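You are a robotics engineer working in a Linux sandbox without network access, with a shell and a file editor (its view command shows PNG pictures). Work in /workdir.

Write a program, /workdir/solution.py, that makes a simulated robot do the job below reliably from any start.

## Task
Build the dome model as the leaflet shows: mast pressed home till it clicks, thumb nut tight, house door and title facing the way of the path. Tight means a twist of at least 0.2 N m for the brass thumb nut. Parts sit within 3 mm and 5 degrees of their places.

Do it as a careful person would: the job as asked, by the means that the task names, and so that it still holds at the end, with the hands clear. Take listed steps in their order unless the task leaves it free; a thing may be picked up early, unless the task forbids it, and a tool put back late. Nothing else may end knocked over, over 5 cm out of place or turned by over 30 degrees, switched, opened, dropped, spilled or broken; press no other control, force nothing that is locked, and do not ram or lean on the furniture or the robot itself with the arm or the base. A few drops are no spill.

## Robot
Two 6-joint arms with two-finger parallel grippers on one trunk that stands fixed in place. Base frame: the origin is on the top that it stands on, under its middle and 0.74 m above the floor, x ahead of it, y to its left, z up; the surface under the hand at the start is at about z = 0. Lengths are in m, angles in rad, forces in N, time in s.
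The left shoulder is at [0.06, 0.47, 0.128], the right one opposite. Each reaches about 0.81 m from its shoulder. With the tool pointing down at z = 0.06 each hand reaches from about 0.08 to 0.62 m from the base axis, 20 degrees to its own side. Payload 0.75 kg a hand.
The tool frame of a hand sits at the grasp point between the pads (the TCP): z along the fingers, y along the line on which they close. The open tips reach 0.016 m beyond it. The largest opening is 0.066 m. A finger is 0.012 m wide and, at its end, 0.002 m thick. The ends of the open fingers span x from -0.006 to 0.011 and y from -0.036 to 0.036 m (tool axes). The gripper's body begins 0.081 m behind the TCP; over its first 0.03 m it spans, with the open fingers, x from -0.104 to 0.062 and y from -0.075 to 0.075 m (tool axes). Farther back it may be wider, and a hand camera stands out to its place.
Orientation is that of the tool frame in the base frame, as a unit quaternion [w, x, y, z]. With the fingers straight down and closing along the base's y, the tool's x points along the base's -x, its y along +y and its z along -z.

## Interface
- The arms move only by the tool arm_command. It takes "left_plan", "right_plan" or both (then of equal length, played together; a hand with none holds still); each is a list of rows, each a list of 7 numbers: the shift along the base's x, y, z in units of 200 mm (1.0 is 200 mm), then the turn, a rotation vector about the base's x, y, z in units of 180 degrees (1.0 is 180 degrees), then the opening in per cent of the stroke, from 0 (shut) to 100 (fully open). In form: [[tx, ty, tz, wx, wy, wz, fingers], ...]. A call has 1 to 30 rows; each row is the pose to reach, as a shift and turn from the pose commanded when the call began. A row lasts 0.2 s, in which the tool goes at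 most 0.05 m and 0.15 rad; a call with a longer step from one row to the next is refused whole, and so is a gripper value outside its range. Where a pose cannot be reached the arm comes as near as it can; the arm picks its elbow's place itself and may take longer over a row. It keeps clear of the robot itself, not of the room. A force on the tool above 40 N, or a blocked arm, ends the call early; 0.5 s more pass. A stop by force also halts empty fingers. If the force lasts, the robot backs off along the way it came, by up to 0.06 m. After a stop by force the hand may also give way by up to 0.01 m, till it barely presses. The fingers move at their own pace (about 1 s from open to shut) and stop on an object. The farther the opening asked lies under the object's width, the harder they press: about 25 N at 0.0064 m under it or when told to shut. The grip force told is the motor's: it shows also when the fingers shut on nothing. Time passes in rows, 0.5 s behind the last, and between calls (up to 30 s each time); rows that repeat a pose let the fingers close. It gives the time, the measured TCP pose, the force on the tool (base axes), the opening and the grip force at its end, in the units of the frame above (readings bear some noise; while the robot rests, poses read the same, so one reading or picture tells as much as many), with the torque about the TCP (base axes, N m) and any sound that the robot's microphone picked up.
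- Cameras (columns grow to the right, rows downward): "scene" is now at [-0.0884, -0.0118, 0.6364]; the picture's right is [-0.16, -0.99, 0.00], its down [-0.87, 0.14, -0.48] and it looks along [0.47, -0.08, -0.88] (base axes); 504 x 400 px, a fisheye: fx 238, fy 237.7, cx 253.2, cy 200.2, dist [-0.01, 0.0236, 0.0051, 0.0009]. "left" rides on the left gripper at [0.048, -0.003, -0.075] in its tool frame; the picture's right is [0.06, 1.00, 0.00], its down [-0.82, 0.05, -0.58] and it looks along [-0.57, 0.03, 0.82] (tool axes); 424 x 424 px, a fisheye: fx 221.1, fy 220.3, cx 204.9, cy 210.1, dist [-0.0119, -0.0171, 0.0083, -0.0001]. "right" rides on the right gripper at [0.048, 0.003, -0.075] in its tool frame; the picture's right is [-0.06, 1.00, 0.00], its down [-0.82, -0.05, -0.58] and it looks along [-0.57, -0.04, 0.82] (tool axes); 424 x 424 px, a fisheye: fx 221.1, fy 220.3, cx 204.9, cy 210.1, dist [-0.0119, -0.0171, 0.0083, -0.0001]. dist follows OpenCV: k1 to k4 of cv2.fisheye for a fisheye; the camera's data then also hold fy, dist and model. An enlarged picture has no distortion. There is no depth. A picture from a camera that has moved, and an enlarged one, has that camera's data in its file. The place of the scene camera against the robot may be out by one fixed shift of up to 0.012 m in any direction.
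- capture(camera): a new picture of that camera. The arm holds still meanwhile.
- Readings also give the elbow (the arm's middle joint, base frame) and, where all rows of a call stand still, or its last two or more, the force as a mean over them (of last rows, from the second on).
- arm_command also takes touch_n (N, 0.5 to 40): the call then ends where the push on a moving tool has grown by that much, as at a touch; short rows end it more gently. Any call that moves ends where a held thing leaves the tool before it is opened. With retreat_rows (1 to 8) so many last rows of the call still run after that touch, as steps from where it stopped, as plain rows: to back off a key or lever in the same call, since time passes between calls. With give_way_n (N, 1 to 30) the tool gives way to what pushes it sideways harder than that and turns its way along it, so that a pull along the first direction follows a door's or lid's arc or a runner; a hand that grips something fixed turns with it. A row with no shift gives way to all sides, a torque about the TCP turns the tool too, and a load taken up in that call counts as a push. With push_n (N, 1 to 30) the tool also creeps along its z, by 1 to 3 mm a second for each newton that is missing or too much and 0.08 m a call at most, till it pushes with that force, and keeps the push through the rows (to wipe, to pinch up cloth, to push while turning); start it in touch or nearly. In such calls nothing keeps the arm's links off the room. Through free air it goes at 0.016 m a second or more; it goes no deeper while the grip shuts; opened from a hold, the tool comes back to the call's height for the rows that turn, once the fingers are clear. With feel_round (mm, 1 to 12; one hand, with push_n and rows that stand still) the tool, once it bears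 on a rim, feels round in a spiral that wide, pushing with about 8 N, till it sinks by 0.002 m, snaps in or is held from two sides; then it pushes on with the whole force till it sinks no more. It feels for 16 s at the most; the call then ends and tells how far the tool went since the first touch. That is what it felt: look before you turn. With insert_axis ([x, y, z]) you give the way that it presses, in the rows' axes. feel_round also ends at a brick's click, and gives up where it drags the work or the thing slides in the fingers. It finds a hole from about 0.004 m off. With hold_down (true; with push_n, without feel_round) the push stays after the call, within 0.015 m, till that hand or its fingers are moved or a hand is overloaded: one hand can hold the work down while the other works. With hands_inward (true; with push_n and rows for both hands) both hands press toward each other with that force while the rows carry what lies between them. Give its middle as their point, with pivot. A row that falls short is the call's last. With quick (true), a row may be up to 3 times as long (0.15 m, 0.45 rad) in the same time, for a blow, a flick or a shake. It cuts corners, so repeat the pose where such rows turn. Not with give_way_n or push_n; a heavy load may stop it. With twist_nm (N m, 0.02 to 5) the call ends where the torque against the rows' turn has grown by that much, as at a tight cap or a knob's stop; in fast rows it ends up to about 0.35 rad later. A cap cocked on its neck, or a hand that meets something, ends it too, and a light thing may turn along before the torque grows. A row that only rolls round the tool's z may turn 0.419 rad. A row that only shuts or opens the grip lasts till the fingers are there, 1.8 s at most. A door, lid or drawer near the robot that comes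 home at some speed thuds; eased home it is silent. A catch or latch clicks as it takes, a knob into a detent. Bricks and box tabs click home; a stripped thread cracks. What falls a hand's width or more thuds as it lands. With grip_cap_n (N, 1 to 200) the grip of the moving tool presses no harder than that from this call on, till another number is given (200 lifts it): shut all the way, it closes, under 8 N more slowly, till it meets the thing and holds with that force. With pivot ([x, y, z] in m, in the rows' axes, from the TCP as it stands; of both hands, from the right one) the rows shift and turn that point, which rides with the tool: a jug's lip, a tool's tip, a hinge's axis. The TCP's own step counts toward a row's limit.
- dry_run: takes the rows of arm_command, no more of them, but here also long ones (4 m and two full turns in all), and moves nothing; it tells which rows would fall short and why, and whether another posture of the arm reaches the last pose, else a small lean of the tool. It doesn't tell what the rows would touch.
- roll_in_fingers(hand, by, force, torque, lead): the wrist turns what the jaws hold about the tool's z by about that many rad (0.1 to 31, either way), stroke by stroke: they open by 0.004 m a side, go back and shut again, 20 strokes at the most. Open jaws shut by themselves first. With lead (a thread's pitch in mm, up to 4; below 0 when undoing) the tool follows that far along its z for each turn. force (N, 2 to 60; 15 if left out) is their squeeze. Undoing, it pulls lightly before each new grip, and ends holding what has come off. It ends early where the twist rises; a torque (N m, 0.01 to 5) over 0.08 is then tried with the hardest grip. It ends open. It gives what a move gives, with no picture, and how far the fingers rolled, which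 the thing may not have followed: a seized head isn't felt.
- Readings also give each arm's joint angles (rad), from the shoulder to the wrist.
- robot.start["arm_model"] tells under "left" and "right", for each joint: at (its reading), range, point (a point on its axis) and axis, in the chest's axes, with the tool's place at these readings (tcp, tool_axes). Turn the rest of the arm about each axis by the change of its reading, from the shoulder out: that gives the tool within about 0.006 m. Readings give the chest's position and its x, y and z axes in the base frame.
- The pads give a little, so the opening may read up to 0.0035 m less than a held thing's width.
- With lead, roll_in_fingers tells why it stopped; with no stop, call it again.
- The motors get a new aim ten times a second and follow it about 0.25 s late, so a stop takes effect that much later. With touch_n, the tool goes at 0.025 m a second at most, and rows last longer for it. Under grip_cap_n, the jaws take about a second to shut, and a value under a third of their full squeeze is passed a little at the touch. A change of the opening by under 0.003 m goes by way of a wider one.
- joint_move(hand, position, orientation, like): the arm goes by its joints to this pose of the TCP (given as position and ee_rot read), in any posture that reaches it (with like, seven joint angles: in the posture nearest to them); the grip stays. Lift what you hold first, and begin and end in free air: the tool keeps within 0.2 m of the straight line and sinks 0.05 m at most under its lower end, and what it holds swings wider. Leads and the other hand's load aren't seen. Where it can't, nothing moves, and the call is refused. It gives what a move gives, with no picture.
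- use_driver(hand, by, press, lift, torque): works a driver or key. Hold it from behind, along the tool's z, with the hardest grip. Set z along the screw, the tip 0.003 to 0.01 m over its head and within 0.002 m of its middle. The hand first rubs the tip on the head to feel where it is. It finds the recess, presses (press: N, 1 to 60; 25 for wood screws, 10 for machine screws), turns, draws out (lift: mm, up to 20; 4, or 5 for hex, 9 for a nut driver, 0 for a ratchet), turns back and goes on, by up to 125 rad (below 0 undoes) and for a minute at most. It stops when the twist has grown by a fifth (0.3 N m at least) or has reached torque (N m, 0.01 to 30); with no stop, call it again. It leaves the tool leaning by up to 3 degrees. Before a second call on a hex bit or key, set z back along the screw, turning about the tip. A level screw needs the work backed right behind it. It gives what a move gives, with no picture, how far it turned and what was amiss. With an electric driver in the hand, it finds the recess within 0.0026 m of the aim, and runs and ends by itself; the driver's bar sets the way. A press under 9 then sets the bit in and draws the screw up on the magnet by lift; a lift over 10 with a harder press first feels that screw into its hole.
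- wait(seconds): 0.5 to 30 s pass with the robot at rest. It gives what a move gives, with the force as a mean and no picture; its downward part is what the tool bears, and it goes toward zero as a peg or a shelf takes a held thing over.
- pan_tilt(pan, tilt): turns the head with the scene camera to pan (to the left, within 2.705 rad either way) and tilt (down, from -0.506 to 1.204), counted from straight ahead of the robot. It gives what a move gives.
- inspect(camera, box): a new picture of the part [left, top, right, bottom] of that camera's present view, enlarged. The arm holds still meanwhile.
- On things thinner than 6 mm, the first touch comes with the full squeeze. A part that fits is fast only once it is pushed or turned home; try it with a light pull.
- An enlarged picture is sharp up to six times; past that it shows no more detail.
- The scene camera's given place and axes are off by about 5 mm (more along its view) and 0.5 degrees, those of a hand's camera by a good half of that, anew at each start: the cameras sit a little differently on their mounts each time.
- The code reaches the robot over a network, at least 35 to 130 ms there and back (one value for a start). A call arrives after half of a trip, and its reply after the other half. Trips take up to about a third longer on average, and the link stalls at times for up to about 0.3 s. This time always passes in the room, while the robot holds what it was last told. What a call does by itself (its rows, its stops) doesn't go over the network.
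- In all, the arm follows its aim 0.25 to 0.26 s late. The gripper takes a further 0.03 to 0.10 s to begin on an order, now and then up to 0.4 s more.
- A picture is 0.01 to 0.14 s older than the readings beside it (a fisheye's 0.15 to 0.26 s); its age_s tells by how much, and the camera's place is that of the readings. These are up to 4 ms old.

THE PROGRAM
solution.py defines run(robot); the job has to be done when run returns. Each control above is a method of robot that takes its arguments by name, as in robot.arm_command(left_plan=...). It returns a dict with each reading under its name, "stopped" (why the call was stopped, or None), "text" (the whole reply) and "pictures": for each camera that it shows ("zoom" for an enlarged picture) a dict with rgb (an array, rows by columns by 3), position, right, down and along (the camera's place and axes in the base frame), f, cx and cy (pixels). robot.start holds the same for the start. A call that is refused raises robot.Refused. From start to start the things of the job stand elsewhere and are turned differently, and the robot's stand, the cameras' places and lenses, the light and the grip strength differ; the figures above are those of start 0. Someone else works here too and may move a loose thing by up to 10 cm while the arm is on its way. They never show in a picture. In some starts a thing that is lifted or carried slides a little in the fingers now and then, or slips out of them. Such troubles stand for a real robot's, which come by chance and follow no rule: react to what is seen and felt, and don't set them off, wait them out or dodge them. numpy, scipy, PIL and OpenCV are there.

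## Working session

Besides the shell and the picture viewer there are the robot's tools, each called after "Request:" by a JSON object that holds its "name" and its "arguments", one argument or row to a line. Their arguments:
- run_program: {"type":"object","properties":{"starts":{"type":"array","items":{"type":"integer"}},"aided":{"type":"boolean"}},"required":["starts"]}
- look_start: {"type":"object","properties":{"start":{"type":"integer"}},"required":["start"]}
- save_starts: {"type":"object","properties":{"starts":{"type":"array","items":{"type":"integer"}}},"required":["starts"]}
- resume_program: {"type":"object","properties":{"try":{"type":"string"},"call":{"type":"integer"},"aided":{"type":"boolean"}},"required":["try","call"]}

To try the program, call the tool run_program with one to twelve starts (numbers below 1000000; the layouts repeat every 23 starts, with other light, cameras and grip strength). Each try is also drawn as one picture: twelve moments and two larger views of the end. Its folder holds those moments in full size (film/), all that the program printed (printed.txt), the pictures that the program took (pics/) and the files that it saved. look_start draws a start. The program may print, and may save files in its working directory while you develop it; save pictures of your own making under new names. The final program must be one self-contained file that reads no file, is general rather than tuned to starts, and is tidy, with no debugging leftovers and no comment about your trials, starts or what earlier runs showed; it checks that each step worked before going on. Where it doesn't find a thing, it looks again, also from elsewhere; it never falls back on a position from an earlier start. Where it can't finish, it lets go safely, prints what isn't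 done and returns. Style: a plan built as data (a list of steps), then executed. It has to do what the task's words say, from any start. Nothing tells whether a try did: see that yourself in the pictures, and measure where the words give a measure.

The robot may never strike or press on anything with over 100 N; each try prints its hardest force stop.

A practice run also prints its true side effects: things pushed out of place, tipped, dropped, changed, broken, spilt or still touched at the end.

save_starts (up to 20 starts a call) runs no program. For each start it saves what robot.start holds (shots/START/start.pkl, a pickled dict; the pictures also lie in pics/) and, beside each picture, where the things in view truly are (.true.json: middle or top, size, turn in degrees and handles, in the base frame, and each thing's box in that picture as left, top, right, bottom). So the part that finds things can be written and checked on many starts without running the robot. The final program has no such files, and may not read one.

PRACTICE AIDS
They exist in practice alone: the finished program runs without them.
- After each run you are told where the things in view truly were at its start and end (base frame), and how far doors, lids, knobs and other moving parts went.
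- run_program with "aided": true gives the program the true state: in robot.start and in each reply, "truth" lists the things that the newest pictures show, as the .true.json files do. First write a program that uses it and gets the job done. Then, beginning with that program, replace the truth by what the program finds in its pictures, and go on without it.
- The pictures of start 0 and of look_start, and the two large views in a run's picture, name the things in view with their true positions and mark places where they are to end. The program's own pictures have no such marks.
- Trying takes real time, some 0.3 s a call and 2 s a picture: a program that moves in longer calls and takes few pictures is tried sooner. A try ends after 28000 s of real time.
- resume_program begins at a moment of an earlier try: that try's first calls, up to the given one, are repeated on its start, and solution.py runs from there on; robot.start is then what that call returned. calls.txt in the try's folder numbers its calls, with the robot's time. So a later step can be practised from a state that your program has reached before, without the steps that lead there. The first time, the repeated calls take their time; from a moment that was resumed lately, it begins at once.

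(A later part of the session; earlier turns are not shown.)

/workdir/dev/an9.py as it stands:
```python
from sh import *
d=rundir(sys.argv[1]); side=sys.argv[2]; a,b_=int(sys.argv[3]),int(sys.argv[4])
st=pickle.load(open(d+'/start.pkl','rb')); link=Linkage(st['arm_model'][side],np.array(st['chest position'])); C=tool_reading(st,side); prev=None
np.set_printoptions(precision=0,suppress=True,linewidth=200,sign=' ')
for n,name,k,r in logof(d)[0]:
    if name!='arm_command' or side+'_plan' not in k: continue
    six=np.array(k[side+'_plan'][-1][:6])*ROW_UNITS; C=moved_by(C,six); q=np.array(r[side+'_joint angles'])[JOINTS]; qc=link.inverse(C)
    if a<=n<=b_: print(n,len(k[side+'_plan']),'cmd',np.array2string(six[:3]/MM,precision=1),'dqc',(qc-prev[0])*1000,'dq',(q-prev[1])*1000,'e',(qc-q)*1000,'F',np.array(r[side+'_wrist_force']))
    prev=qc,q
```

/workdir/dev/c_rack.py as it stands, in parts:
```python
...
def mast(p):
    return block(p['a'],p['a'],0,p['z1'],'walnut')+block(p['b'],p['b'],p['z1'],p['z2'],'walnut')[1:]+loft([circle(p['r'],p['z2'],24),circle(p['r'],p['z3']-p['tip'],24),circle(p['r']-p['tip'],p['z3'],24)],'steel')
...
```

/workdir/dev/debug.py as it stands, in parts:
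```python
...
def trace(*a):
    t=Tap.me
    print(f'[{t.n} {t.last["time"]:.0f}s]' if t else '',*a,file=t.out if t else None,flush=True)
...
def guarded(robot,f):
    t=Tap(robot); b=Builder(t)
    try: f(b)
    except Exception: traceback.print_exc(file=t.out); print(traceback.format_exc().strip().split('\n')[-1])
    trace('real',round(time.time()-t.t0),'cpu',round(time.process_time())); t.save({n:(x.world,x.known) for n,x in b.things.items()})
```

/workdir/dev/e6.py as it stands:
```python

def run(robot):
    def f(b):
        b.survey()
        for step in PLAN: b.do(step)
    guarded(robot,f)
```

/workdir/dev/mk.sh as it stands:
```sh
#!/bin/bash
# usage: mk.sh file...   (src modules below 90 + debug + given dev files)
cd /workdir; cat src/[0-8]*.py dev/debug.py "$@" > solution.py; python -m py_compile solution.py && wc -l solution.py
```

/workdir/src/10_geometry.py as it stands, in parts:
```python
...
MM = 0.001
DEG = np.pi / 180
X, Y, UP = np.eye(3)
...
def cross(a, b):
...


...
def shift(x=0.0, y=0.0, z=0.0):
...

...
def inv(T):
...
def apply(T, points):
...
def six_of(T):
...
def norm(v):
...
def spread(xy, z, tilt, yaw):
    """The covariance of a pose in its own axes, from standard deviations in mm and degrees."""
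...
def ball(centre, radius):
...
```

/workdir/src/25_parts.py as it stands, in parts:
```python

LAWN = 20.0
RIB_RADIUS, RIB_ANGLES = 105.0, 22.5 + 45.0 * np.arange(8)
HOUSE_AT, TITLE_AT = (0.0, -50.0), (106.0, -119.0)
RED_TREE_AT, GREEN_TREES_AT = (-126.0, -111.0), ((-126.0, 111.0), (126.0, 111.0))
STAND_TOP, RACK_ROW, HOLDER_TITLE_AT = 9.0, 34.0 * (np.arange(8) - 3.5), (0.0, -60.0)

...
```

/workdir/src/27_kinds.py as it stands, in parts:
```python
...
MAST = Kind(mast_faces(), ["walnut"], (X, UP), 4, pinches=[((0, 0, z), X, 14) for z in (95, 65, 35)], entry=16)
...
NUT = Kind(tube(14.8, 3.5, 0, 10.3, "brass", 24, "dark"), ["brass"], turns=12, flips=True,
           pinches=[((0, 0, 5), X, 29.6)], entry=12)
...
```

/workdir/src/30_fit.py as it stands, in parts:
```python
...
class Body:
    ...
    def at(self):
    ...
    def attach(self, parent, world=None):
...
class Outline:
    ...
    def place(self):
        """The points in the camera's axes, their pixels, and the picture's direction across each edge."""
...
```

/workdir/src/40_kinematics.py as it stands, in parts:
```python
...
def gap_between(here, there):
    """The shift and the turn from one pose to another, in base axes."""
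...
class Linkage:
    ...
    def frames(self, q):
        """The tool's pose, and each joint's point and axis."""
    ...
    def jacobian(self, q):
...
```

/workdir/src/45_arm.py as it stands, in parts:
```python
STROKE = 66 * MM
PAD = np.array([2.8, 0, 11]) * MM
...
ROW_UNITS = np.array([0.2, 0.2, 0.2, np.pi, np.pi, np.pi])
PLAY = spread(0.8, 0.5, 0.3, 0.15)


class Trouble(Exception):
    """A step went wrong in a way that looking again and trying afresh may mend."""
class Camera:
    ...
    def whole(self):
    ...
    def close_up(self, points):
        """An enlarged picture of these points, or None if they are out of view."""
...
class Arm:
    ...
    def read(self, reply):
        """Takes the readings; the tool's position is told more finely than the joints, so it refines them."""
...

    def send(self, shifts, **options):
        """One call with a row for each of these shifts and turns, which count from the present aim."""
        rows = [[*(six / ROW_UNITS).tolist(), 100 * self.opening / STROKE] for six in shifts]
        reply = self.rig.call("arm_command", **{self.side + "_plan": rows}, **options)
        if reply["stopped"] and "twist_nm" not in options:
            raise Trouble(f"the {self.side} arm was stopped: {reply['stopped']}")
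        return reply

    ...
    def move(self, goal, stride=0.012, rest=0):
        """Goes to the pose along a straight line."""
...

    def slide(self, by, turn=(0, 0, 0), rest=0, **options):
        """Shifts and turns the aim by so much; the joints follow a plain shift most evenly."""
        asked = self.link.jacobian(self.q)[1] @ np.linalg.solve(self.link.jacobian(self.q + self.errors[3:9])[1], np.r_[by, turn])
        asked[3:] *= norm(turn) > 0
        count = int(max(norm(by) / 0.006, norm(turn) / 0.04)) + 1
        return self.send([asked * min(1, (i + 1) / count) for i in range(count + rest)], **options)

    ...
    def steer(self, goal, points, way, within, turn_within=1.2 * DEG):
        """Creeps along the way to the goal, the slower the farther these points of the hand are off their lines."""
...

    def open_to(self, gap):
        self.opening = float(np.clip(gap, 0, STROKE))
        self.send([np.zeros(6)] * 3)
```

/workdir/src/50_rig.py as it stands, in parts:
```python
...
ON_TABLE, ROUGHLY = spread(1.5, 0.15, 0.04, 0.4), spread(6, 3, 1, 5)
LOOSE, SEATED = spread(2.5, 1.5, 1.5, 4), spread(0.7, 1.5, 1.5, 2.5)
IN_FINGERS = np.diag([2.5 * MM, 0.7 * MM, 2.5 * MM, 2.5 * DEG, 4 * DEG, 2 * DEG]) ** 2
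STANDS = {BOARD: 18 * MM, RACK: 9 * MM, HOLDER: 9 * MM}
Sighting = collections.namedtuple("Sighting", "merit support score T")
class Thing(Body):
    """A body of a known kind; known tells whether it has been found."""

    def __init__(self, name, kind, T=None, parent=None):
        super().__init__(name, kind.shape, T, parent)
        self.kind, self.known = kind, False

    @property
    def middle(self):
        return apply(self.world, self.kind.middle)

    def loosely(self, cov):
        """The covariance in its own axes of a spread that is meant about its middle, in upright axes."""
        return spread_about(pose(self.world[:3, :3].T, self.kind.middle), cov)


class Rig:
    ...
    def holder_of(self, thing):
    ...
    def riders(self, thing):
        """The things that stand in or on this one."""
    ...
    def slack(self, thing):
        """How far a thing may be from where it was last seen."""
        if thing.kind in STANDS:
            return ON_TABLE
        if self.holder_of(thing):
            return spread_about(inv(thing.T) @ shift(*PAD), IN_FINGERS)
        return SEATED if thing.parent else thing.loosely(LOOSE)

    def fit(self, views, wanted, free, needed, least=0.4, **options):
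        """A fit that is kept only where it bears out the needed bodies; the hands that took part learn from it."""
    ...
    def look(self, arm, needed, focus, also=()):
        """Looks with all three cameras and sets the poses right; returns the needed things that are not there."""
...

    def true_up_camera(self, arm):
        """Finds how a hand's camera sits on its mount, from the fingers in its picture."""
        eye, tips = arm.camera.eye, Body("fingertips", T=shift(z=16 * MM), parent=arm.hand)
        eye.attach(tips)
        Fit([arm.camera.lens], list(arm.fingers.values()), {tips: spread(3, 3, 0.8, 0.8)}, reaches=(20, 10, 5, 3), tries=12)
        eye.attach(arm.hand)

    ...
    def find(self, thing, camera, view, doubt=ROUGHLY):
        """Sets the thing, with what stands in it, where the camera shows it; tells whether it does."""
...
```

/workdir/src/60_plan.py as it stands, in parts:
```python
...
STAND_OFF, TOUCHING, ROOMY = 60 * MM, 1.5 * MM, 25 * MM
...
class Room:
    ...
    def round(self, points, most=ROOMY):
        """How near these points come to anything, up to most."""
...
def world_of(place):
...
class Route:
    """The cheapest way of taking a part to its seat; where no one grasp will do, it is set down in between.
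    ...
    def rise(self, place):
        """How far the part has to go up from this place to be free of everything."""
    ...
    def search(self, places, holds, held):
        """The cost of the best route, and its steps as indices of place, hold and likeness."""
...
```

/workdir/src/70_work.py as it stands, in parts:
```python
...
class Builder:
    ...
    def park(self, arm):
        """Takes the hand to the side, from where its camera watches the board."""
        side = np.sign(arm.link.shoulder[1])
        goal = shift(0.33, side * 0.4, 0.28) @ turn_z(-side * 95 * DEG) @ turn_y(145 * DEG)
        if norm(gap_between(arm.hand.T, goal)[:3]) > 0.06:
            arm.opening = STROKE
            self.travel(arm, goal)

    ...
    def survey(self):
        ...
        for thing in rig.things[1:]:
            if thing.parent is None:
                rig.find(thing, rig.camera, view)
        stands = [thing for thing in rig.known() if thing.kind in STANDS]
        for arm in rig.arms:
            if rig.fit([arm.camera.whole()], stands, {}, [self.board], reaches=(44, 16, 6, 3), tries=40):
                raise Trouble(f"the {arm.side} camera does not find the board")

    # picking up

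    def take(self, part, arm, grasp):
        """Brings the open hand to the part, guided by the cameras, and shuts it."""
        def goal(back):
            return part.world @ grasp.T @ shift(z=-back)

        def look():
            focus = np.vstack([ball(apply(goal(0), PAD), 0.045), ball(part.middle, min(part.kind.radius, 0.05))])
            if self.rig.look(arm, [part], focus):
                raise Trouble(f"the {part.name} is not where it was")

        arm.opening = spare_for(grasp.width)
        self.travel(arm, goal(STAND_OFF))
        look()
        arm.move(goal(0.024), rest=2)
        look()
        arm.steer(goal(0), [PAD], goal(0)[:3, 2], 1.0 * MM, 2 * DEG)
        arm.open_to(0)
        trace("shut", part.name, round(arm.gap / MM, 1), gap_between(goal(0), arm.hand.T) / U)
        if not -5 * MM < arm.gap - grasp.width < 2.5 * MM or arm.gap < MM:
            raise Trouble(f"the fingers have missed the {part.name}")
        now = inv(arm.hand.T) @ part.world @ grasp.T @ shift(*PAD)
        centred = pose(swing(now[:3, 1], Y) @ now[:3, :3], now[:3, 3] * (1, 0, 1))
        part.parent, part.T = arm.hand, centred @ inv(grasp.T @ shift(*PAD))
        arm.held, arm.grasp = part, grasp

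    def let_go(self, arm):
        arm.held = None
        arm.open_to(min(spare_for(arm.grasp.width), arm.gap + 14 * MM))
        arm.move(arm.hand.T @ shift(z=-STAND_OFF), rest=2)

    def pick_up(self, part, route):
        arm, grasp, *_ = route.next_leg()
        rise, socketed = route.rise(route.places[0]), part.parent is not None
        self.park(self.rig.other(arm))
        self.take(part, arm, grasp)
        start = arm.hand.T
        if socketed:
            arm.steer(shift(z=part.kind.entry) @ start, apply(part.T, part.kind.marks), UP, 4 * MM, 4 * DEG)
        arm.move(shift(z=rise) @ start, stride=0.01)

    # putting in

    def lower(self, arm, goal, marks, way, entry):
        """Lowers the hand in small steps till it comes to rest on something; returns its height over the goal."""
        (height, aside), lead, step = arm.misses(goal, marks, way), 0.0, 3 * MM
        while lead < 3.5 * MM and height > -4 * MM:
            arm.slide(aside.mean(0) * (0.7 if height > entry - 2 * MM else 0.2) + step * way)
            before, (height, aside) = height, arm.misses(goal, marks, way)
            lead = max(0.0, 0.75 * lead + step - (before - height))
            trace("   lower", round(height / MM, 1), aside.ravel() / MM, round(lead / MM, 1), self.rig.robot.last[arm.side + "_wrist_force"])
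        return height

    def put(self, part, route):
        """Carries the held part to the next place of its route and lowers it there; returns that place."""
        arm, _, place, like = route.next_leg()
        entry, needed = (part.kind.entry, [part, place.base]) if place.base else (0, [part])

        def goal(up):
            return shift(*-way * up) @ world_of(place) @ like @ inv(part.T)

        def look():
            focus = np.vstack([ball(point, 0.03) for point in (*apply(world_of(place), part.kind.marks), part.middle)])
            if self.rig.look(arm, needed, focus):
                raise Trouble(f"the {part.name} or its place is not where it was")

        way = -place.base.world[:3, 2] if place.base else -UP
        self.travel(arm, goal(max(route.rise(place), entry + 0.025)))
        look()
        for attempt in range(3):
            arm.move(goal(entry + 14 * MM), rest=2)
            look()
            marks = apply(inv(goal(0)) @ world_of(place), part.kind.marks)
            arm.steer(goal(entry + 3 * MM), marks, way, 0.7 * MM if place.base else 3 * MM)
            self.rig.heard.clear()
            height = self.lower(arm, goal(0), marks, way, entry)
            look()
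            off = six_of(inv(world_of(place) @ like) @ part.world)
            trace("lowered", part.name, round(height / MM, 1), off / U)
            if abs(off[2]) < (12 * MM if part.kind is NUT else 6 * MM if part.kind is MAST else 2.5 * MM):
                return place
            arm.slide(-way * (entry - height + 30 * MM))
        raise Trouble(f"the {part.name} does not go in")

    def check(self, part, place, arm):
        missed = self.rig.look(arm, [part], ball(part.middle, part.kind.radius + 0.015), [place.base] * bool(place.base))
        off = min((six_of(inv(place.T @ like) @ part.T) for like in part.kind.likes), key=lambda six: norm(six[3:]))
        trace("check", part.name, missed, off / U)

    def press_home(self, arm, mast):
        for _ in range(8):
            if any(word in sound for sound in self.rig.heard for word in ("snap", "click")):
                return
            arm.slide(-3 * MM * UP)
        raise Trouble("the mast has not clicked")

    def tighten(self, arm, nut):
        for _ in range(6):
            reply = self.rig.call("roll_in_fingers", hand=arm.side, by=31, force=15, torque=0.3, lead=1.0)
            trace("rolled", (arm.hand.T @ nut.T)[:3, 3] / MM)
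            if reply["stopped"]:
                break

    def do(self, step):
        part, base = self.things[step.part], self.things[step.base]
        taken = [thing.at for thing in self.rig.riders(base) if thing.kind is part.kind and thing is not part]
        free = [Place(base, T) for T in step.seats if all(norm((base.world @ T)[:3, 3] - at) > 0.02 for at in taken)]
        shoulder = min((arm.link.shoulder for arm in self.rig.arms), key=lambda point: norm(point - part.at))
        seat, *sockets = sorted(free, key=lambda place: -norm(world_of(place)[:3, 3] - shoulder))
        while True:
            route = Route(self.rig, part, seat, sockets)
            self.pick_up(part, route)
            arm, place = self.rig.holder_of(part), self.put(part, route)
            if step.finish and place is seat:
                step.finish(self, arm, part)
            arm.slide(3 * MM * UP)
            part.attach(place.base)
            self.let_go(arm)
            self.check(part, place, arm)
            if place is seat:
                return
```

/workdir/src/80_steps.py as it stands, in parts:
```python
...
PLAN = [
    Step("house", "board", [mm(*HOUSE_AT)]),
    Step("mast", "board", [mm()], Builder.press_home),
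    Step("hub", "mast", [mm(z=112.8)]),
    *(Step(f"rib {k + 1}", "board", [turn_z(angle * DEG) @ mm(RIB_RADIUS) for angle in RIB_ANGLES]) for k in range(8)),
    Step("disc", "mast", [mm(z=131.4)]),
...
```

```bash
cd /workdir/dev; sed -i "s/'F',np.array(r\[side+'_wrist_force'\]))/'T'*bool(six[3:].any()),'tau',np.array2string(link.jacobian(q)[1].T@np.r_[r[side+'_wrist_force'],r[side+'_moment']],precision=1))/; s/'cmd',np.array2string(six\[:3\]\/MM,precision=1),//" an9.py; python an9.py 18 right 394 453 | sed 's/\.\([] ]\)/\1/g'
```

```text
394 6 dqc [  -2   35  102  -52 -132  107] dq [   0   30  101  -47 -133   97] e [  4  29  -8 -13   5  26] T tau [ 0.2 -0.9 -1  -0.3 -0.1  0 ]
398 1 dqc [-4  7 -5  8  8 -0] dq [  0   7   0   0   0  11] e [ -0  29 -13  -5  13  15] T tau [-0  -0.7 -0.6 -0.2  0  -0 ]
399 1 dqc [ -5   5  10 -11 -12  13] dq [ 0  2  9 -9 -7 12] e [ -5  32 -12  -7   8  16]  tau [ 0.4 -0.5 -0.8 -0.1 -0.2 -0 ]
400 1 dqc [-6  1  3 -3 -6  0] dq [-7  3  1 -3 -7  0] e [ -4  29 -11  -7   9  16]  tau [ 0.6 -0.8 -1  -0.1 -0.3  0 ]
401 1 dqc [  1   6   8 -11  -7  17] dq [  0   6   9 -12  -7  14] e [ -3  29 -12  -6  10  18]  tau [-0  -0.9 -0.8 -0.2  0.1 -0 ]
402 1 dqc [ 3  1 -2  1  2  1] dq [ 0  1  0 -2  0  5] e [ -0  30 -14  -3  12  14]  tau [ 0.1 -1.3 -1.4 -0.4 -0.1 -0 ]
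403 1 dqc [ 3  1 -2  1  3  1] dq [ 0  0  0  0  0  0] e [  3  31 -16  -3  15  16]  tau [ 0.1 -0.8 -0.5 -0.1  0  -0 ]
404 1 dqc [ 4  2 -3  1  3  1] dq [ 0  2  0  3  6  0] e [  6  31 -19  -5  12  17]  tau [-0.5  0.1  0.8  0.1  0.4 -0 ]
405 1 dqc [ 3  6 -8  2  4 -0] dq [ 0  5  0  4  3  0] e [ 10  32 -27  -7  12  17]  tau [-1.2  0.3  1.7  0.3  0.9  0 ]
406 1 dqc [  4   6 -12   5   6  -4] dq [  6   9 -12   3   5  -1] e [  8  29 -26  -5  13  14]  tau [-1   0.2  1.6  0.3  0.8  0.1]
407 1 dqc [-0  5  4 -8 -6 11] dq [ 0  4  0 -3  0  3] e [  7  30 -22 -10   8  22]  tau [-0.3 -0.8  0.2  0   0.5  0 ]
408 1 dqc [-0  4  7 -8 -6 12] dq [ 0  5  0 -7 -5 12] e [  7  29 -15 -11   7  22]  tau [-0.1 -0.7 -0.1 -0.1  0.4 -0 ]
409 1 dqc [ 0  4  6 -8 -5 12] dq [  0   2   2 -11  -3   9] e [  7  31 -11  -9   5  25]  tau [-0.3 -1.6 -0.7 -0.3  0.4 -0.1]
413 6 dqc [  -3  -54  -54   81   58 -123] dq [   0  -32  -41   81   52 -112] e [  5   9 -24  -9  11  14]  tau [ 0   1.1  0.8  0.2 -0.1  0 ]
414 3 dqc [ -3  -8  26 -35 -30  51] dq [  0 -10  13 -33 -28  41] e [  2  11 -11 -10   8  24] T tau [ 0.7  0.5 -1.2 -0.2 -0.8  0 ]
418 1 dqc [ -4  -6   7   9   1 -11] dq [ 0 -4  5  5  4 -6] e [-2  9 -9 -7  6 19] T tau [ 0.9  0.8 -0.6 -0  -0.9 -0 ]
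419 1 dqc [ -3   2  12 -11 -10  14] dq [ 0  0  7 -5 -7  7] e [ -5  11  -3 -12   2  26]  tau [ 0.7  0.5 -0.9 -0.1 -0.7 -0.1]
420 1 dqc [ -4   4  10 -11 -11  13] dq [ -4   0  10  -9 -13  11] e [ -5  15  -4 -14   4  29]  tau [ 0.6 -0.4 -1.3 -0.2 -0.5  0 ]
421 1 dqc [ -1   6   8 -11  -8  15] dq [  0   0  11 -12  -7  17] e [ -6  21  -7 -13   3  27]  tau [ 0.7 -0.5 -0.9 -0.1 -0.3 -0 ]
422 1 dqc [-1 12 -5  4  2 -3] dq [-3  4  2 -2 -3  2] e [ -5  29 -14  -7   9  22] T tau [ 0.3 -0.5 -0.2 -0.1  0.1 -0.1]
423 1 dqc [  3  10   3 -10  -5  16] dq [ 0  8  0 -7 -4 16] e [ -2  31 -11 -10   8  22]  tau [ 0.3 -1.1 -1  -0.2 -0   0 ]
424 1 dqc [  2   2  -6  10   7 -15] dq [  0   6   0  12   4 -13] e [ -0  27 -17 -12  11  21] T tau [ 0   0.3  1.1  0.3  0.3  0 ]
425 1 dqc [ 1  4 -6  1  1 -1] dq [ 0  1  0  2  2  0] e [  1  30 -23 -13  10  20]  tau [-0.3 -0.1  1.2  0.2  0.6 -0 ]
426 1 dqc [ 1  5 -7  1  1 -2] dq [ 0  6 -6  2  1 -1] e [  1  29 -24 -14  10  19]  tau [-0.6  0.2  1.6  0.3  0.8  0 ]
427 1 dqc [  2  -0   5 -14  -7  12] dq [  0   1   0 -14  -3   5] e [  3  28 -19 -13   6  26] T tau [-0.7 -0.2  0.7  0.1  0.6 -0.1]
428 1 dqc [ 4 -2  2 -0  3  3] dq [ 0  0  0  0  0  3] e [  7  26 -16 -13   8  26]  tau [-0.7 -0.6  0.3 -0   0.5 -0 ]
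429 1 dqc [ 4 -2  3 -0  3  3] dq [ 1  0  0  0  2  2] e [ 10  24 -13 -14   9  27]  tau [-0.6 -0.3 -0  -0.1  0.2  0 ]
430 1 dqc [ 2 -2  2 -0  1  2] dq [ 4  0  0 -2  1  4] e [  8  22 -11 -12   9  25]  tau [-0.1 -0.4 -0.6 -0.2 -0.1  0 ]
431 1 dqc [-1 -2  2 -1 -1  0] dq [ 0  0  0  0  0  0] e [  7  20  -9 -13   8  25]  tau [ 0.1 -0.6 -0.7 -0.2 -0.2 -0 ]
432 1 dqc [-0  4  6 -8 -6 12] dq [ 0  0  6 -5 -1  8] e [  7  25  -9 -16   4  29]  tau [ 0.3 -0.8 -1.3 -0.3 -0.3 -0 ]
433 1 dqc [ 0  5  5 -8 -5 12] dq [  0   2   3 -11  -7  14] e [  7  28  -7 -13   6  27]  tau [ 0.1 -1.1 -1  -0.3 -0   0 ]
437 5 dqc [  -2  -48  -48   74   51 -111] dq [   0  -26  -33   70   48 -101] e [  5   6 -22  -9   9  17]  tau [-0.2  1.1  0.8  0.2 -0  -0 ]
438 3 dqc [ -2   4   9 -23 -21  34] dq [  0   0   0 -28 -20  32] e [  3  10 -14  -4   8  19] T tau [ 0.7  0.2 -1.4 -0.3 -0.8 -0 ]
442 1 dqc [-4 -1 10  5 -5 -1] dq [ 0 -2  2 12 -2 -2] e [ -1  11  -6 -11   5  20] T tau [ 0.9 -0.1 -1.5 -0.3 -0.9 -0 ]
443 1 dqc [-4  1  9 -6 -5  2] dq [  0   0  14 -10  -9   3] e [ -5  12 -11  -7   9  19] T tau [ 0.8  0.3 -1.1 -0.1 -0.8 -0 ]
444 1 dqc [ -4   7   7 -10 -10  13] dq [  0   0   7 -12  -7  12] e [ -9  19 -11  -6   6  20]  tau [ 0.7 -0.7 -1.5 -0.3 -0.5  0 ]
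445 1 dqc [ -2   6   8 -11  -9  14] dq [ -5   0   7 -11 -10  14] e [ -6  25 -10  -6   7  20]  tau [ 0.3 -0.6 -0.8 -0.2 -0.2 -0 ]
446 1 dqc [ 2  8 -8 11  8 -6] dq [ 0  4  1  2  3  0] e [ -4  29 -19   3  12  13] T tau [-0.2 -0.3  0.5 -0   0.3 -0.1]
447 1 dqc [ 4  8 -2 -5 -0  9] dq [ 0  8  0  0  0  7] e [  0  29 -21  -1  12  16]  tau [-0.1 -0.3  0.5  0.1  0.3 -0 ]
448 1 dqc [ 4  5 -7  2  4  0] dq [ 0  6  0  0  2  0] e [  4  28 -28   0  13  16]  tau [-0.5 -0.2  1.1  0.1  0.7 -0.1]
449 1 dqc [ 4  6 -8  2  4  1] dq [ 0  5 -8  3  5  0] e [  8  29 -28  -1  13  17]  tau [-1.3 -0.2  1.3  0   1  -0.1]
450 1 dqc [ 4  1 -2  1  3  2] dq [ 5  2 -2  2  4  0] e [  7  28 -28  -3  12  18]  tau [-1.3  0.1  1.6  0.1  1  -0.1]
451 1 dqc [ 0  5  5 -8 -5 11] dq [ 0  5 -2 -3 -2  9] e [  7  29 -22  -7   8  21]  tau [-0.9 -0   1.1  0.2  0.8 -0 ]
452 1 dqc [-0  4  6 -8 -6 12] dq [ 0  5  0 -9 -5 14] e [  7  28 -16  -6   8  19]  tau [-0  -0.9 -0.3 -0.1  0.2 -0 ]
453 1 dqc [ 0  1 11 -9 -6 14] dq [  0   0   7 -11  -6  14] e [  8  29 -12  -5   8  18]  tau [ 0.1 -0.7 -1.1 -0.3 -0.2 -0 ]
```

```bash
cd /workdir; python - <<'E'
p='src/45_arm.py'; s=open(p).read()
old=s[s.index('    def slide(self'):s.index('    def open_to(')]
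new='''    def rates(self, by, turn=(0, 0, 0)):
        """The changes of the joints for a small true shift and turn of the hand."""
        return np.linalg.solve(self.link.jacobian(self.q + self.errors[3:9])[1], np.r_[by, turn])

    def aim(self, by, turn=(0, 0, 0)):
        """The row for a small true shift and turn; the joints follow a row with no turn in it most evenly."""
        return self.link.jacobian(self.q)[1] @ self.rates(by, turn) * np.repeat([1, norm(turn) > 0], 3)

    def slide(self, by):
        count = int(norm(by) / 0.006) + 1
        self.send(np.linspace(0, self.aim(by), count + 1)[1:])

    def withdraw(self, by, came):
        """Moves by so much after it came in that direction; first the joints that reverse take up their slack."""
        slack = self.link.jacobian(self.q)[1] @ (SLACK * (np.sign(self.rates(by)) - np.sign(self.rates(came))) / 2)
        self.send(slack + np.linspace(0, 1, int(norm(by) / 0.006) + 3)[:, None] ** 1.5 * self.aim(by))

    def misses(self, goal, points, way):
        """From these points of the hand to where the goal puts them: how far along the way, and each one's rest."""
        misses = apply(goal, points) - apply(self.hand.T, points)
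        return misses.mean(0) @ way, misses - np.outer(misses @ way, way)

    def line_up(self, goal, points, way, within, turn_within=1.2 * DEG):
        """Brings these points of the hand onto their lines along the way, at about the goal.

        Friction holds each joint back by the same amount whenever it comes from the same side. So the hand takes
        the same short run-up again and again, each time aimed by what it missed before.
        """
        travel = self.rates(way * 20 * MM)[:3]
        travel = np.where(travel < -2e-3, -1, 1) * np.maximum(np.abs(travel), (0.022, 0, 0.028))
        _, joints, axes = self.link.frames(self.q)
        run_up = np.r_[travel @ np.cross(axes[:3], joints[4] - joints[:3]), 0, 0, 0]
        for attempt in range(9):
            (ahead, aside), turn = self.misses(goal, points, way), gap_between(self.hand.T, goal)[3:]
            ease, worst = 1 + max(0, attempt - 2) / 5, np.linalg.norm(aside, axis=1).max()
            askew = norm(turn) > turn_within * ease or np.linalg.norm(aside - aside.mean(0), axis=1).max() > 0.7 * within * ease
            trace("   line", round(ahead / MM, 1), aside.ravel() / MM, turn / DEG, "T" * bool(askew))
            if attempt and worst < within * ease and not askew:
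                return
            turn *= askew and (attempt > 0 or norm(turn) > 2 * DEG)
            by = aside.mean(0) + (ahead - 3 * MM * (attempt == 0)) * way - cross(turn, self.hand.T[:3, :3] @ np.mean(points, 0))
            top = self.aim(by, turn) - run_up
            self.send([*np.linspace(0, top, int(norm(top[:3]) / 0.01) + 2)[1:], *(top + share * run_up for share in RUN_UP)])

    def creep(self, goal, points, way, beyond=0.0):
        """Goes along the way in small steps to the goal, or so far beyond, unless it is held up; returns what lacks."""
        (ahead, aside), lead = self.misses(goal, points, way), 0.0
        while lead < 4.5 * MM and ahead + beyond > 0.8 * MM:
            step = min(3 * MM, ahead + beyond)
            self.slide(step * way + np.clip(0.5 * aside.mean(0), -0.12 * step, 0.12 * step))
            before, (ahead, aside) = ahead, self.misses(goal, points, way)
            lead = max(0.0, 0.8 * lead + max(step, 1.5 * MM) - (before - ahead))
            trace("   creep", round(ahead / MM, 1), aside.ravel() / MM, round(lead / MM, 1), self.rig.robot.last[self.side + "_wrist_force"])
        return ahead

'''
s=s.replace(old,new).replace('''PLAY = spread(0.8, 0.5, 0.3, 0.15)
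''','''PLAY = spread(0.8, 0.5, 0.3, 0.15)
SLACK = np.array([0, 16, 15, 0, 6, 0]) * 1e-3
RUN_UP = (0, 0.25, 0.5, 0.7, 0.84, 0.94, 1)
''').replace('if reply["stopped"] and "twist_nm" not in options:','if reply["stopped"]:').replace('def send(self, shifts, **options):','def send(self, shifts):').replace('rows}, **options)','rows})')
open(p,'w').write(s)

p='src/25_parts.py'; s=open(p).read(); s=s.replace('LAWN = 20.0\n','').replace('STAND_TOP, RACK_ROW, HOLDER_TITLE_AT = 9.0, ','RACK_ROW, HOLDER_TITLE_AT = '); open(p,'w').write(s)

p='src/50_rig.py'; s=open(p).read()
s=s.replace('BOARD: 18 * MM','BOARD: 20 * MM')
s=s.replace('''        self.kind, self.known = kind, False
''','''        self.kind, self.known, self.fast = kind, False, False
''').replace('''        return SEATED if thing.parent else''','''        return FAST if thing.fast else SEATED if thing.parent else''').replace('''LOOSE, SEATED = spread(2.5, 1.5, 1.5, 4), spread(0.7, 1.5, 1.5, 2.5)''','''LOOSE, SEATED, FAST = spread(2.5, 1.5, 1.5, 4), spread(0.7, 1.5, 1.5, 2.5), spread(0.1, 0.1, 0.15, 0.2)''')
s=s.replace('''"""A body of a known kind; known tells whether it has been found."""''','''"""A body of a known kind; known tells whether it has been found, fast whether it has clicked home."""''')
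s=s.replace('''    def true_up_camera(''','''    def still_there(self, thing):
        """Checks with the scene camera that a thing is about where it was."""
        group, close = [thing] + self.riders(thing), self.camera.close_up(ball(thing.middle, 1.3 * thing.kind.radius))
        return close and not self.fit([close], group, {thing: 4 * self.slack(thing)}, [thing], 0.6, reaches=(16, 8, 4))

    def true_up_camera(''')
open(p,'w').write(s)

p='src/70_work.py'; s=open(p).read()
s=s.replace('''            arm.opening = STROKE
''','''            arm.opening = 0.0 if arm.held else STROKE
''')
s=s.replace('''    # picking up
''','''    def look_round(self):
        """With the arms out of the way, finds again whatever is no longer where it was."""
        rig = self.rig
        for arm in rig.arms:
            self.park(arm)
        loose = [thing for thing in rig.things if thing.parent is None]
        lost = [thing for thing in loose if not (thing.known and rig.still_there(thing))]
        for thing in lost:
            thing.known = False
        view = rig.camera.whole()
        for thing in lost:
            rig.find(thing, rig.camera, view)

    def recover(self):
        """Gets the hands clear of the work after some trouble, and looks at everything afresh."""
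        for arm in self.rig.arms:
            if arm.held and arm.gap < max(MM, arm.grasp.width - 5 * MM):
                arm.held.attach(None)
                arm.held.known, arm.held = False, None
            if arm.held:
                arm.move(shift(z=0.05) @ arm.hand.T)
            elif arm.hand.at[2] < 0.22:
                arm.open_to(max(arm.opening, arm.gap + 14 * MM))
                arm.move(arm.hand.T @ shift(z=-0.04))
        self.look_round()

    # picking up
''')
s=s.replace('''        arm.move(goal(0.024), rest=2)
        look()
        arm.steer(goal(0), [PAD], goal(0)[:3, 2], 1.0 * MM, 2 * DEG)
''','''        arm.move(goal(0.034), rest=2)
        look()
        arm.line_up(goal(0.02), [PAD], goal(0)[:3, 2], 1.2 * MM, 2 * DEG)
        arm.creep(goal(0), [PAD], goal(0)[:3, 2])
''')
s=s.replace('''        arm.move(arm.hand.T @ shift(z=-STAND_OFF), rest=2)

    def pick_up''','''        arm.withdraw(-STAND_OFF * arm.hand.T[:3, 2], -UP)

    def pick_up''')
s=s.replace('''        rise, socketed = route.rise(route.places[0]), part.parent is not None
''','''        rise = route.rise(route.places[0])
''').replace('''        start = arm.hand.T
        if socketed:
            arm.steer(shift(z=part.kind.entry) @ start, apply(part.T, part.kind.marks), UP, 4 * MM, 4 * DEG)
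        arm.move(shift(z=rise) @ start, stride=0.01)
''','''        arm.withdraw(rise * UP, arm.hand.T[:3, 2])
''')
old=s[s.index('    def lower(self'):s.index('    def put(self')]; s=s.replace(old,'')
old=s[s.index('        for attempt in range(3):\n            arm.move(goal(entry'):s.index('    def check(')]
s=s.replace(old,'''        for attempt in range(3):
            arm.move(goal(entry + 16 * MM), rest=2)
            look()
            marks = apply(inv(goal(0)) @ world_of(place), part.kind.marks)
            arm.line_up(goal(entry + 6 * MM), marks, way, 0.7 * MM if place.base else 3 * MM)
            self.rig.heard.clear()
            height = arm.creep(goal(0), marks, way, 4 * MM)
            look()
            off = six_of(inv(world_of(place) @ like) @ part.world)
            trace("lowered", part.name, round(height / MM, 1), off / U)
            if abs(off[2]) < (12 * MM if part.kind is NUT else 6 * MM if part.kind is MAST else 2.5 * MM):
                return place
            arm.withdraw(-way * (entry - height + 30 * MM), way)
        raise Trouble(f"the {part.name} does not go in")

''')
s=s.replace('''for word in ("snap", "click")):
                return
''','''for word in ("snap", "click")):
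                mast.fast = True
                return
''')
s=s.replace('''        while True:
            route = Route(self.rig, part, seat, sockets)
            self.pick_up(part, route)
''','''        while True:
            if not (part.known and base.known):
                raise Trouble(f"the {base.name if part.known else part.name} is not in view")
            route = Route(self.rig, part, seat, sockets)
            if not self.rig.holder_of(part):
                self.pick_up(part, route)
''').replace('''            part.attach(place.base)
''','''            part.attach(place.base, world_of(place) if part.fast else None)
''')
open(p,'w').write(s)
open('dev/e6.py','w').write('''
def run(robot):
    def f(b):
        b.survey()
        for step in PLAN:
            for k in range(3):
                try: b.do(step); break
                except Trouble as t: trace('TROUBLE',t); print(step.part,t); b.recover()
            else: return
    guarded(robot,f)
''')
open('dev/tr.py','w').write('''"""tr.py RUN[:START] [from_call [to_call]] [-v]: condensed trace"""
import sys,re,glob
v='-v' in sys.argv; a=[x for x in sys.argv[1:] if x!='-v']; r,_,s=a[0].partition(':')
lo=int(a[1]) if len(a)>1 else 0; hi=int(a[2]) if len(a)>2 else 1e9
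import numpy as np
def nums(x): return np.array(re.findall(r'-?\\d+\\.?\\d*',x),float)
for d in sorted(glob.glob(f'/workdir/runs/{int(r):03d}_start{s or "*"}')):
  print('==',d.split('/')[-1]); n=0; out=''
  for l in open(d+'/trace.txt'):
    m=re.match(r'\\[(\\d+) (\\d+)s\\] +(.*)',l); t=m.group(3) if m else l.strip(); n=int(m.group(1)) if m else n
    if not lo<=n<=hi: continue
    t=re.sub(r' +',' ',t).replace('[ ','['); w=t.split(' ')[0]
    if v: print(n,t[:230]); continue
    if w in('line','creep'):
        x=nums(re.search(r'\\[(.*?)\\]',t).group(1)).reshape(-1,3); e=np.linalg.norm(x,axis=1).max()
        if w=='line': out+=f' L{e:.1f}'+'T'*t.endswith('T'); cr=[]
        else: cr.append((float(t.split()[1]),e)); out=re.sub(r' C\\S*$','',out)+f' C{cr[0][0]:.0f}>{cr[-1][0]:.1f}/{max(c[1] for c in cr):.1f}'
    elif w=='fit':
        sup=[float(x) for x in re.findall(r':(\\d\\.\\d+)',t)]
        if 'MISSED' in t or min(sup[:1])<0.6: out+=f' F{n}'+('!' if 'MISSED' in t else '')+f'({sup[0]:.2f})'
    elif w=='find':
        if n>40 or float(t.split()[-1].split('/')[0])<0.6: out+=' {'+t.split('[')[0][5:]+t.split()[-1]+'}'
    elif w=='plan':
        p=re.findall(r"\\((\\d+), '(.)', \\d+, (\\d+)\\)",t)
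        if 'shut' not in out or 'check' in out or 'TROUBLE' in out: print(out); out=f'{n} '+t.split('[')[0][5:]+''.join(f'{b}{c}'+(f'@{a_} ' if i%2 and a_!='1' else '') for i,(a_,b,c) in enumerate(p))
    elif w=='shut': out+=' shut'+re.search(r' (\\d+\\.\\d) \\[',t).group(1)
    elif w in('lowered','check'):
        x=nums(re.findall(r'\\[([^\\[\\]]*)\\]',t)[-1]); out+=f' {w[:5]}({np.hypot(*x[:2]):.1f},z{x[2]:.1f},{np.linalg.norm(x[3:]):.1f}d)'
    else: out+=f' |{n} '+t[:200].replace('>> arm_command ','')
  print(out)
''')
E
dev/mk.sh dev/e6.py
```

```text
1702 solution.py
```

Request:
{"name": "run_program", "arguments": {
  "starts": [0,11],
  "aided": true
}}

```text
start 0: the program ran to its end; ended at 581 s after 512 calls; force stops 0; side effects: site rib is still touched; picture: runs/019_start0/film.png
truly, at the start (base frame, m): site board middle [0.285, -0.021, 0.018], turned -173.0 degrees; plywood rib middle [0.159, 0.22, 0.074], turned -92.0 degrees; plywood rib middle [0.193, 0.219, 0.074], turned -92.0 degrees; plywood rib middle [0.227, 0.218, 0.074], turned -92.0 degrees; plywood rib middle [0.261, 0.217, 0.074], turned -92.0 degrees; plywood rib middle [0.295, 0.216, 0.074], turned -92.0 degrees; plywood rib middle [0.329, 0.214, 0.074], turned -92.0 degrees; plywood rib middle [0.363, 0.213, 0.074], turned -92.0 degrees; plywood rib middle [0.397, 0.212, 0.074], turned -92.0 degrees; green model tree middle [0.232, 0.434, 0.038], turned 17.0 degrees; green model tree middle [0.061, 0.242, 0.038], turned 51.0 degrees; red model tree middle [0.486, 0.427, 0.038], turned 133.0 degrees; title plate middle [0.2, 0.335, 0.026], turned -90.0 degrees; model house middle [0.263, -0.48, 0.023], turned -171.0 degrees; crown hub middle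 [0.112, -0.226, 0.009], turned 94.0 degrees; clamp disc middle [0.215, -0.22, 0.004], turned -76.0 degrees
truly, at the end (base frame, m): site board middle [0.285, -0.021, 0.018], turned -173.0 degrees; plywood rib middle [0.316, -0.076, 0.085], turned -61.0 degrees; plywood rib middle [0.268, -0.081, 0.085], turned -106.0 degrees; plywood rib middle [0.346, -0.038, 0.085], turned -16.0 degrees; plywood rib middle [0.302, 0.04, 0.085], turned 74.0 degrees; plywood rib middle [0.306, 0.001, 0.144], turned -8.0 degrees; plywood rib middle [0.328, 0.216, 0.074], turned -92.0 degrees; plywood rib middle [0.362, 0.215, 0.074], turned -92.0 degrees; plywood rib middle [0.396, 0.214, 0.074], turned -92.0 degrees; green model tree middle [0.232, 0.434, 0.038], turned 17.0 degrees; green model tree middle [0.061, 0.242, 0.038], turned 51.0 degrees; red model tree middle [0.486, 0.427, 0.038], turned 133.0 degrees; title plate middle [0.2, 0.335, 0.026], turned -90.0 degrees; model house middle [0.279, 0.029, 0.043], turned -173.0 degrees; crown hub middle [0.285, -0.021, 0.142], turned 96.0 degrees; clamp disc middle [0.215, -0.22, 0.004], turned -76.0 degrees
rib 4 the right arm fell short
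rib 5 the right arm fell short
rib 5 the right arm fell short
<run_path>.Trouble: the right arm cannot reach along a straight line

start 11: the program ran to its end; ended at 964 s after 895 calls; force stops 0; side effects: none; picture: runs/019_start11/film.png
truly, at the start (base frame, m): site board middle [0.32, -0.076, 0.018], turned 176.0 degrees; plywood rib middle [0.245, 0.163, 0.074], turned -80.0 degrees; plywood rib middle [0.278, 0.169, 0.074], turned -80.0 degrees; plywood rib middle [0.312, 0.175, 0.074], turned -80.0 degrees; plywood rib middle [0.345, 0.181, 0.074], turned -80.0 degrees; plywood rib middle [0.379, 0.187, 0.074], turned -80.0 degrees; plywood rib middle [0.412, 0.193, 0.074], turned -80.0 degrees; plywood rib middle [0.445, 0.199, 0.074], turned -80.0 degrees; plywood rib middle [0.479, 0.205, 0.074], turned -80.0 degrees; green model tree middle [0.209, 0.342, 0.038], turned 44.0 degrees; green model tree middle [0.301, 0.421, 0.038], turned 85.0 degrees; red model tree middle [0.531, 0.398, 0.038], turned 46.0 degrees; title plate middle [0.297, 0.317, 0.026], turned -89.0 degrees; model house middle [0.299, -0.344, 0.023], turned -92.0 degrees; crown hub middle [0.335, -0.533, 0.009], turned 45.0 degrees; clamp disc middle [0.258, -0.421, 0.004], turned -107.0 degrees
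truly, at the end (base frame, m): site board middle [0.32, -0.076, 0.018], turned 176.0 degrees; plywood rib middle [0.34, -0.135, 0.085], turned -72.0 degrees; plywood rib middle [0.376, -0.104, 0.085], turned -27.0 degrees; plywood rib middle [0.348, -0.019, 0.085], turned 63.0 degrees; plywood rib middle [0.292, -0.132, 0.085], turned -117.0 degrees; plywood rib middle [0.38, -0.055, 0.085], turned 18.0 degrees; plywood rib middle [0.26, -0.096, 0.085], turned -162.0 degrees; plywood rib middle [0.263, -0.047, 0.085], turned 152.0 degrees; plywood rib middle [0.3, -0.015, 0.085], turned 108.0 degrees; green model tree middle [0.209, 0.342, 0.038], turned 44.0 degrees; green model tree middle [0.301, 0.421, 0.038], turned 85.0 degrees; red model tree middle [0.531, 0.398, 0.038], turned 46.0 degrees; title plate middle [0.297, 0.318, 0.026], turned -89.0 degrees; model house middle [0.323, -0.025, 0.043], turned 176.0 degrees; crown hub middle [0.32, -0.076, 0.142], turned 178.0 degrees; clamp disc middle [0.319, -0.075, 0.155], turned -44.0 degrees
rib 3 the right arm fell short
nut no grasp takes the nut to its place
nut no grasp takes the nut to its place
nut no grasp takes the nut to its place
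```

```bash
cd /workdir; python dev/tr.py 19
```

```text
== 019_start0

21 house 0.07 r0r0 L0.6 L0.8 C20>0.4/0.6 shut43.0 L4.3 L0.7 L0.8 L0.8 C9>0.5/1.4 lower(0.6,z0.2,0.9d) check(0.5,z0.1,0.4d)
66 mast 0.08 l10l10 L0.7 L0.4 C21>-0.1/0.9 shut13.0 L3.2 L1.0 L0.5 C20>3.9/1.5 |104 heard: snap C20>0.2/1.5 lower(0.1,z-0.2,0.1d) check(0.0,z-0.0,0.1d)
115 hub 0.19 r0r0 L1.2 L0.6 C20>0.1/0.5 shut54.9 L2.7 L6.0 L0.6 C40>-0.4/1.1 lower(0.5,z-0.1,0.5d) check(0.4,z-0.2,0.1d)
171 rib 1 1.26 r30r30 L7.9 L0.5 C20>0.5/0.6 shut5.2 L1.4 L6.0T L0.6 C16>-0.5/1.9 lower(0.9,z-0.3,0.2d) check(0.4,z0.1,0.3d)
218 rib 2 1.35 l20l20 L0.6 L0.3 C20>-0.5/1.0 shut5.3 L2.1T L2.1T L1.4 L1.3 L0.6 C16>-0.3/1.1 lower(0.4,z-0.3,0.4d) check(0.5,z-0.4,0.8d)
268 rib 3 1.45 l20l20 L1.8 L0.2 C22>0.1/0.9 shut5.3 L2.4T L1.1T L0.7 L0.6 C20>-0.5/1.8 lower(0.7,z-0.6,0.7d) check(0.4,z-0.6,0.5d)
320 rib 4 1.41 r45r45 L4.4 L1.7 L0.9 C16>0.7/0.9 shut5.4 |340 TROUBLE the right arm fell short
353 rib 4 3.75 r36r44@5 l10l10 L4.8T L4.9 L0.7 C17>-0.2/2.2 lower(0.3,z-0.5,0.7d) check(0.1,z-0.5,0.8d)
381 rib 4 0.57 l10l10 L4.8 L0.6 C20>-0.7/1.0 shut5.4 L2.1T L4.7T L0.2 C15>0.3/0.8 lower(0.5,z-0.0,0.5d) check(0.4,z0.1,0.4d)
428 rib 5 1.61 r45r45 L5.0 L1.5 L0.3 C16>-0.4/1.0 shut5.4 |449 TROUBLE the right arm fell short
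462 rib 5 3.18 r36r45@4 r10r10 L6.1T L5.7 L0.9 L0.5 C17>-0.3/2.8 lower(0.3,z-0.5,0.8d) check(0.1,z-0.5,0.7d)
491 rib 5 0.45 r10r10 L2.9 L6.5 L0.9 C17>0.2/0.6 shut5.3 |511 right hand out of reach, approached as far as the arm can: row 23 (row 23: joint 5 at its end (1 is at the shoulder); short by 0.006 m and 0.052 rad) |512 TROUBLE the right arm fell short |512 Traceback (most recent call last): |512 File "solution.py", line 1699, in f |512 try: b.do(step); break |512 ~~~~^^^^^^ |512 File "solution.py", line 1634, in do |512 arm, place = self.rig.holder_of(part), self.put(part, route) |512 ~~~~~~~~^^^^^^^^^^^^^ |512 File "solution.py", line 1585, in put |512 self.travel(arm, goal(max(route.rise(place), entry + 0.025))) |512 ~~~~~~~~~~~^^^^^^^^^^^^^^^^^^^^^^^^^^^^^^^^^^^^^^^^^^^^^^^^^^ |512 File "solution.py", line 1474, in travel |512 arm.follow(path, rest=2) |512 ~~~~~~~~~~^^^^^^^^^^^^^^ |512 File "solution.py", line 951, in follow |512 raise Trouble(f"the {self.side} arm fell short") |512 <run_path>.Trouble: the right arm fell short |512  |512 During handling of the above exception, another exception occurred: |512  |512 Traceback (most recent call last): |512 File "solution.py", line 1690, in guarded |512 try: f(b) |512 ~^^^ |512 File "solution.py", line 1700, in f |512 except Trouble as t: trace('TROUBLE',t); print(step.part,t); b.recover() |512 ~~~~~~~~~^^ |512 File "solution.py", line 1523, in recover |512 arm.move(shift(z=0.05) @ arm.hand.T) |512 ~~~~~~~~^^^^^^^^^^^^^^^^^^^^^^^^^^^^ |512 File "solution.py", line 968, in move |512 raise Trouble(f"the {self.side} arm cannot reach along a straight line") |512 <run_path>.Trouble: the right arm cannot reach along a straight line |512 real 627 cpu 74
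== 019_start11

21 house 0.15 r0r0 L2.2 L2.5 L1.0 C16>0.1/1.2 shut42.9 L3.2 L2.1 L0.8 L0.4 C12>6.2/1.4 lower(1.4,z5.9,0.8d) L2.6 L3.3T L2.2 L1.9 L1.3 L0.5 C10>0.2/0.5 lower(0.5,z0.1,0.8d) check(0.6,z-0.1,0.2d)
84 mast 0.43 l20l20 L1.0 L1.3 L0.2 C16>0.0/1.4 shut12.9 L0.6T L0.8T L0.6 C20>1.1/1.0 lower(0.4,z1.1,0.6d) |128 heard: snap check(0.0,z-0.0,0.1d)
134 hub 0.22 r0r0 L0.6 L3.5 L0.7 C17>0.7/1.0 shut54.5 L3.5 L0.4 C42>-0.1/0.8 lower(0.7,z-0.0,0.4d) check(0.5,z0.0,0.4d)
190 rib 1 0.66 r30r30 L2.4 L0.5 C21>0.5/1.1 shut5.6 L0.9 L2.6T L1.6 L1.3 L0.5 C16>-0.3/2.7 lower(0.5,z-0.4,0.3d) check(0.5,z-0.0,0.5d)
239 rib 2 1.3 r30r30 L7.4 L1.5 L0.9 C18>-0.1/1.3 shut5.3 L1.9T L2.1T L1.2 L1.3 L0.3 C19>-0.7/1.0 lower(0.6,z-0.4,1.1d) check(0.5,z-0.1,0.3d)
289 rib 3 3.99 r30r30 L4.6 L1.5 L1.1 C17>-0.6/1.5 shut5.3 |309 TROUBLE the right arm fell short
322 rib 3 2.59 r37r30@4 l10l10 L2.9 L1.5 L0.9T L0.6 C17>-0.2/1.1 lower(0.7,z-0.7,0.8d) check(0.4,z-0.7,0.8d)
352 rib 3 0.22 l10l10 L3.2 L0.9 C23>0.6/1.3 shut5.3 L4.7T L2.2T L1.4 L1.5 L0.5 C14>-0.2/0.8 lower(0.5,z-0.5,0.5d) check(0.4,z0.1,0.7d)
404 rib 4 2.31 l10l10@4 r0r0 L0.5 L0.6 C22>-1.9/0.9 shut5.3 L3.0T L1.3T L0.5 C17>0.3/1.7 lower(0.4,z-0.7,0.4d) check(0.2,z-0.3,0.5d)
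456 rib 4 0.05 r0r0 L3.1 L1.0 C22>6.4/1.1 shut5.3 L3.5 L1.4 L1.1 L1.2 L1.7 L1.0 C19>-0.4/1.3 lower(0.4,z-0.6,0.5d) check(0.7,z-0.2,0.6d)
508 rib 5 2.46 l10l10@3 r10r10 L3.2 L3.9 L1.2 C18>0.2/0.5 shut5.3 L1.2T L2.0T L0.9 L0.3 C18>0.1/1.2 lower(0.3,z-0.6,0.4d) check(0.4,z-0.3,0.5d)
560 rib 5 0.24 r10r10 L4.9 L1.2 L0.7 C18>0.1/0.7 shut5.3 L2.2T L6.1T L1.3 L0.9 L0.6 C15>-0.5/1.4 lower(1.8,z-0.6,0.9d) check(1.5,z-0.6,1.1d)
613 rib 6 2.27 l10l10@2 r0r0 L5.3 L1.3 L1.1 C18>0.3/0.7 shut5.3 L2.8T L1.9T L0.6 C15>-0.2/1.9 lower(0.6,z-0.7,1.0d) check(0.5,z-0.3,0.8d)
661 rib 6 0.06 r0r0 L3.9 L4.9 L0.5 C18>0.6/1.3 shut5.3 L3.0 L2.7 L1.0 L1.7 L0.4 C17>-0.9/1.7 lower(0.5,z-0.8,0.4d) check(0.4,z-0.4,0.6d)
713 rib 7 0.2 l10l10 L3.3 L6.3 L1.2 L0.8 C18>-0.5/0.5 shut5.3 L1.0T L2.1T L1.1 L1.6T L1.0 C14>0.2/1.3 lower(0.5,z-0.5,0.8d) check(0.3,z-0.3,0.8d)
764 rib 8 0.11 l0l0 L2.2 L4.9 L0.7 C19>0.7/0.9 shut5.3 L3.7T L2.3T L0.6 C15>0.3/1.6 lower(1.1,z-0.5,0.5d) check(0.7,z-0.3,1.2d)
814 disc 1.1 r0r0 L1.6 L1.5 L0.7 C17>-0.0/0.9 shut50.2 L3.9 L0.6 C27>-0.2/0.9 lower(0.8,z-0.3,0.4d) check(0.8,z-0.0,0.1d) |864 TROUBLE no grasp takes the nut to its place |875 TROUBLE no grasp takes the nut to its place |885 TROUBLE no grasp takes the nut to its place |895 real 1010 cpu 96
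```

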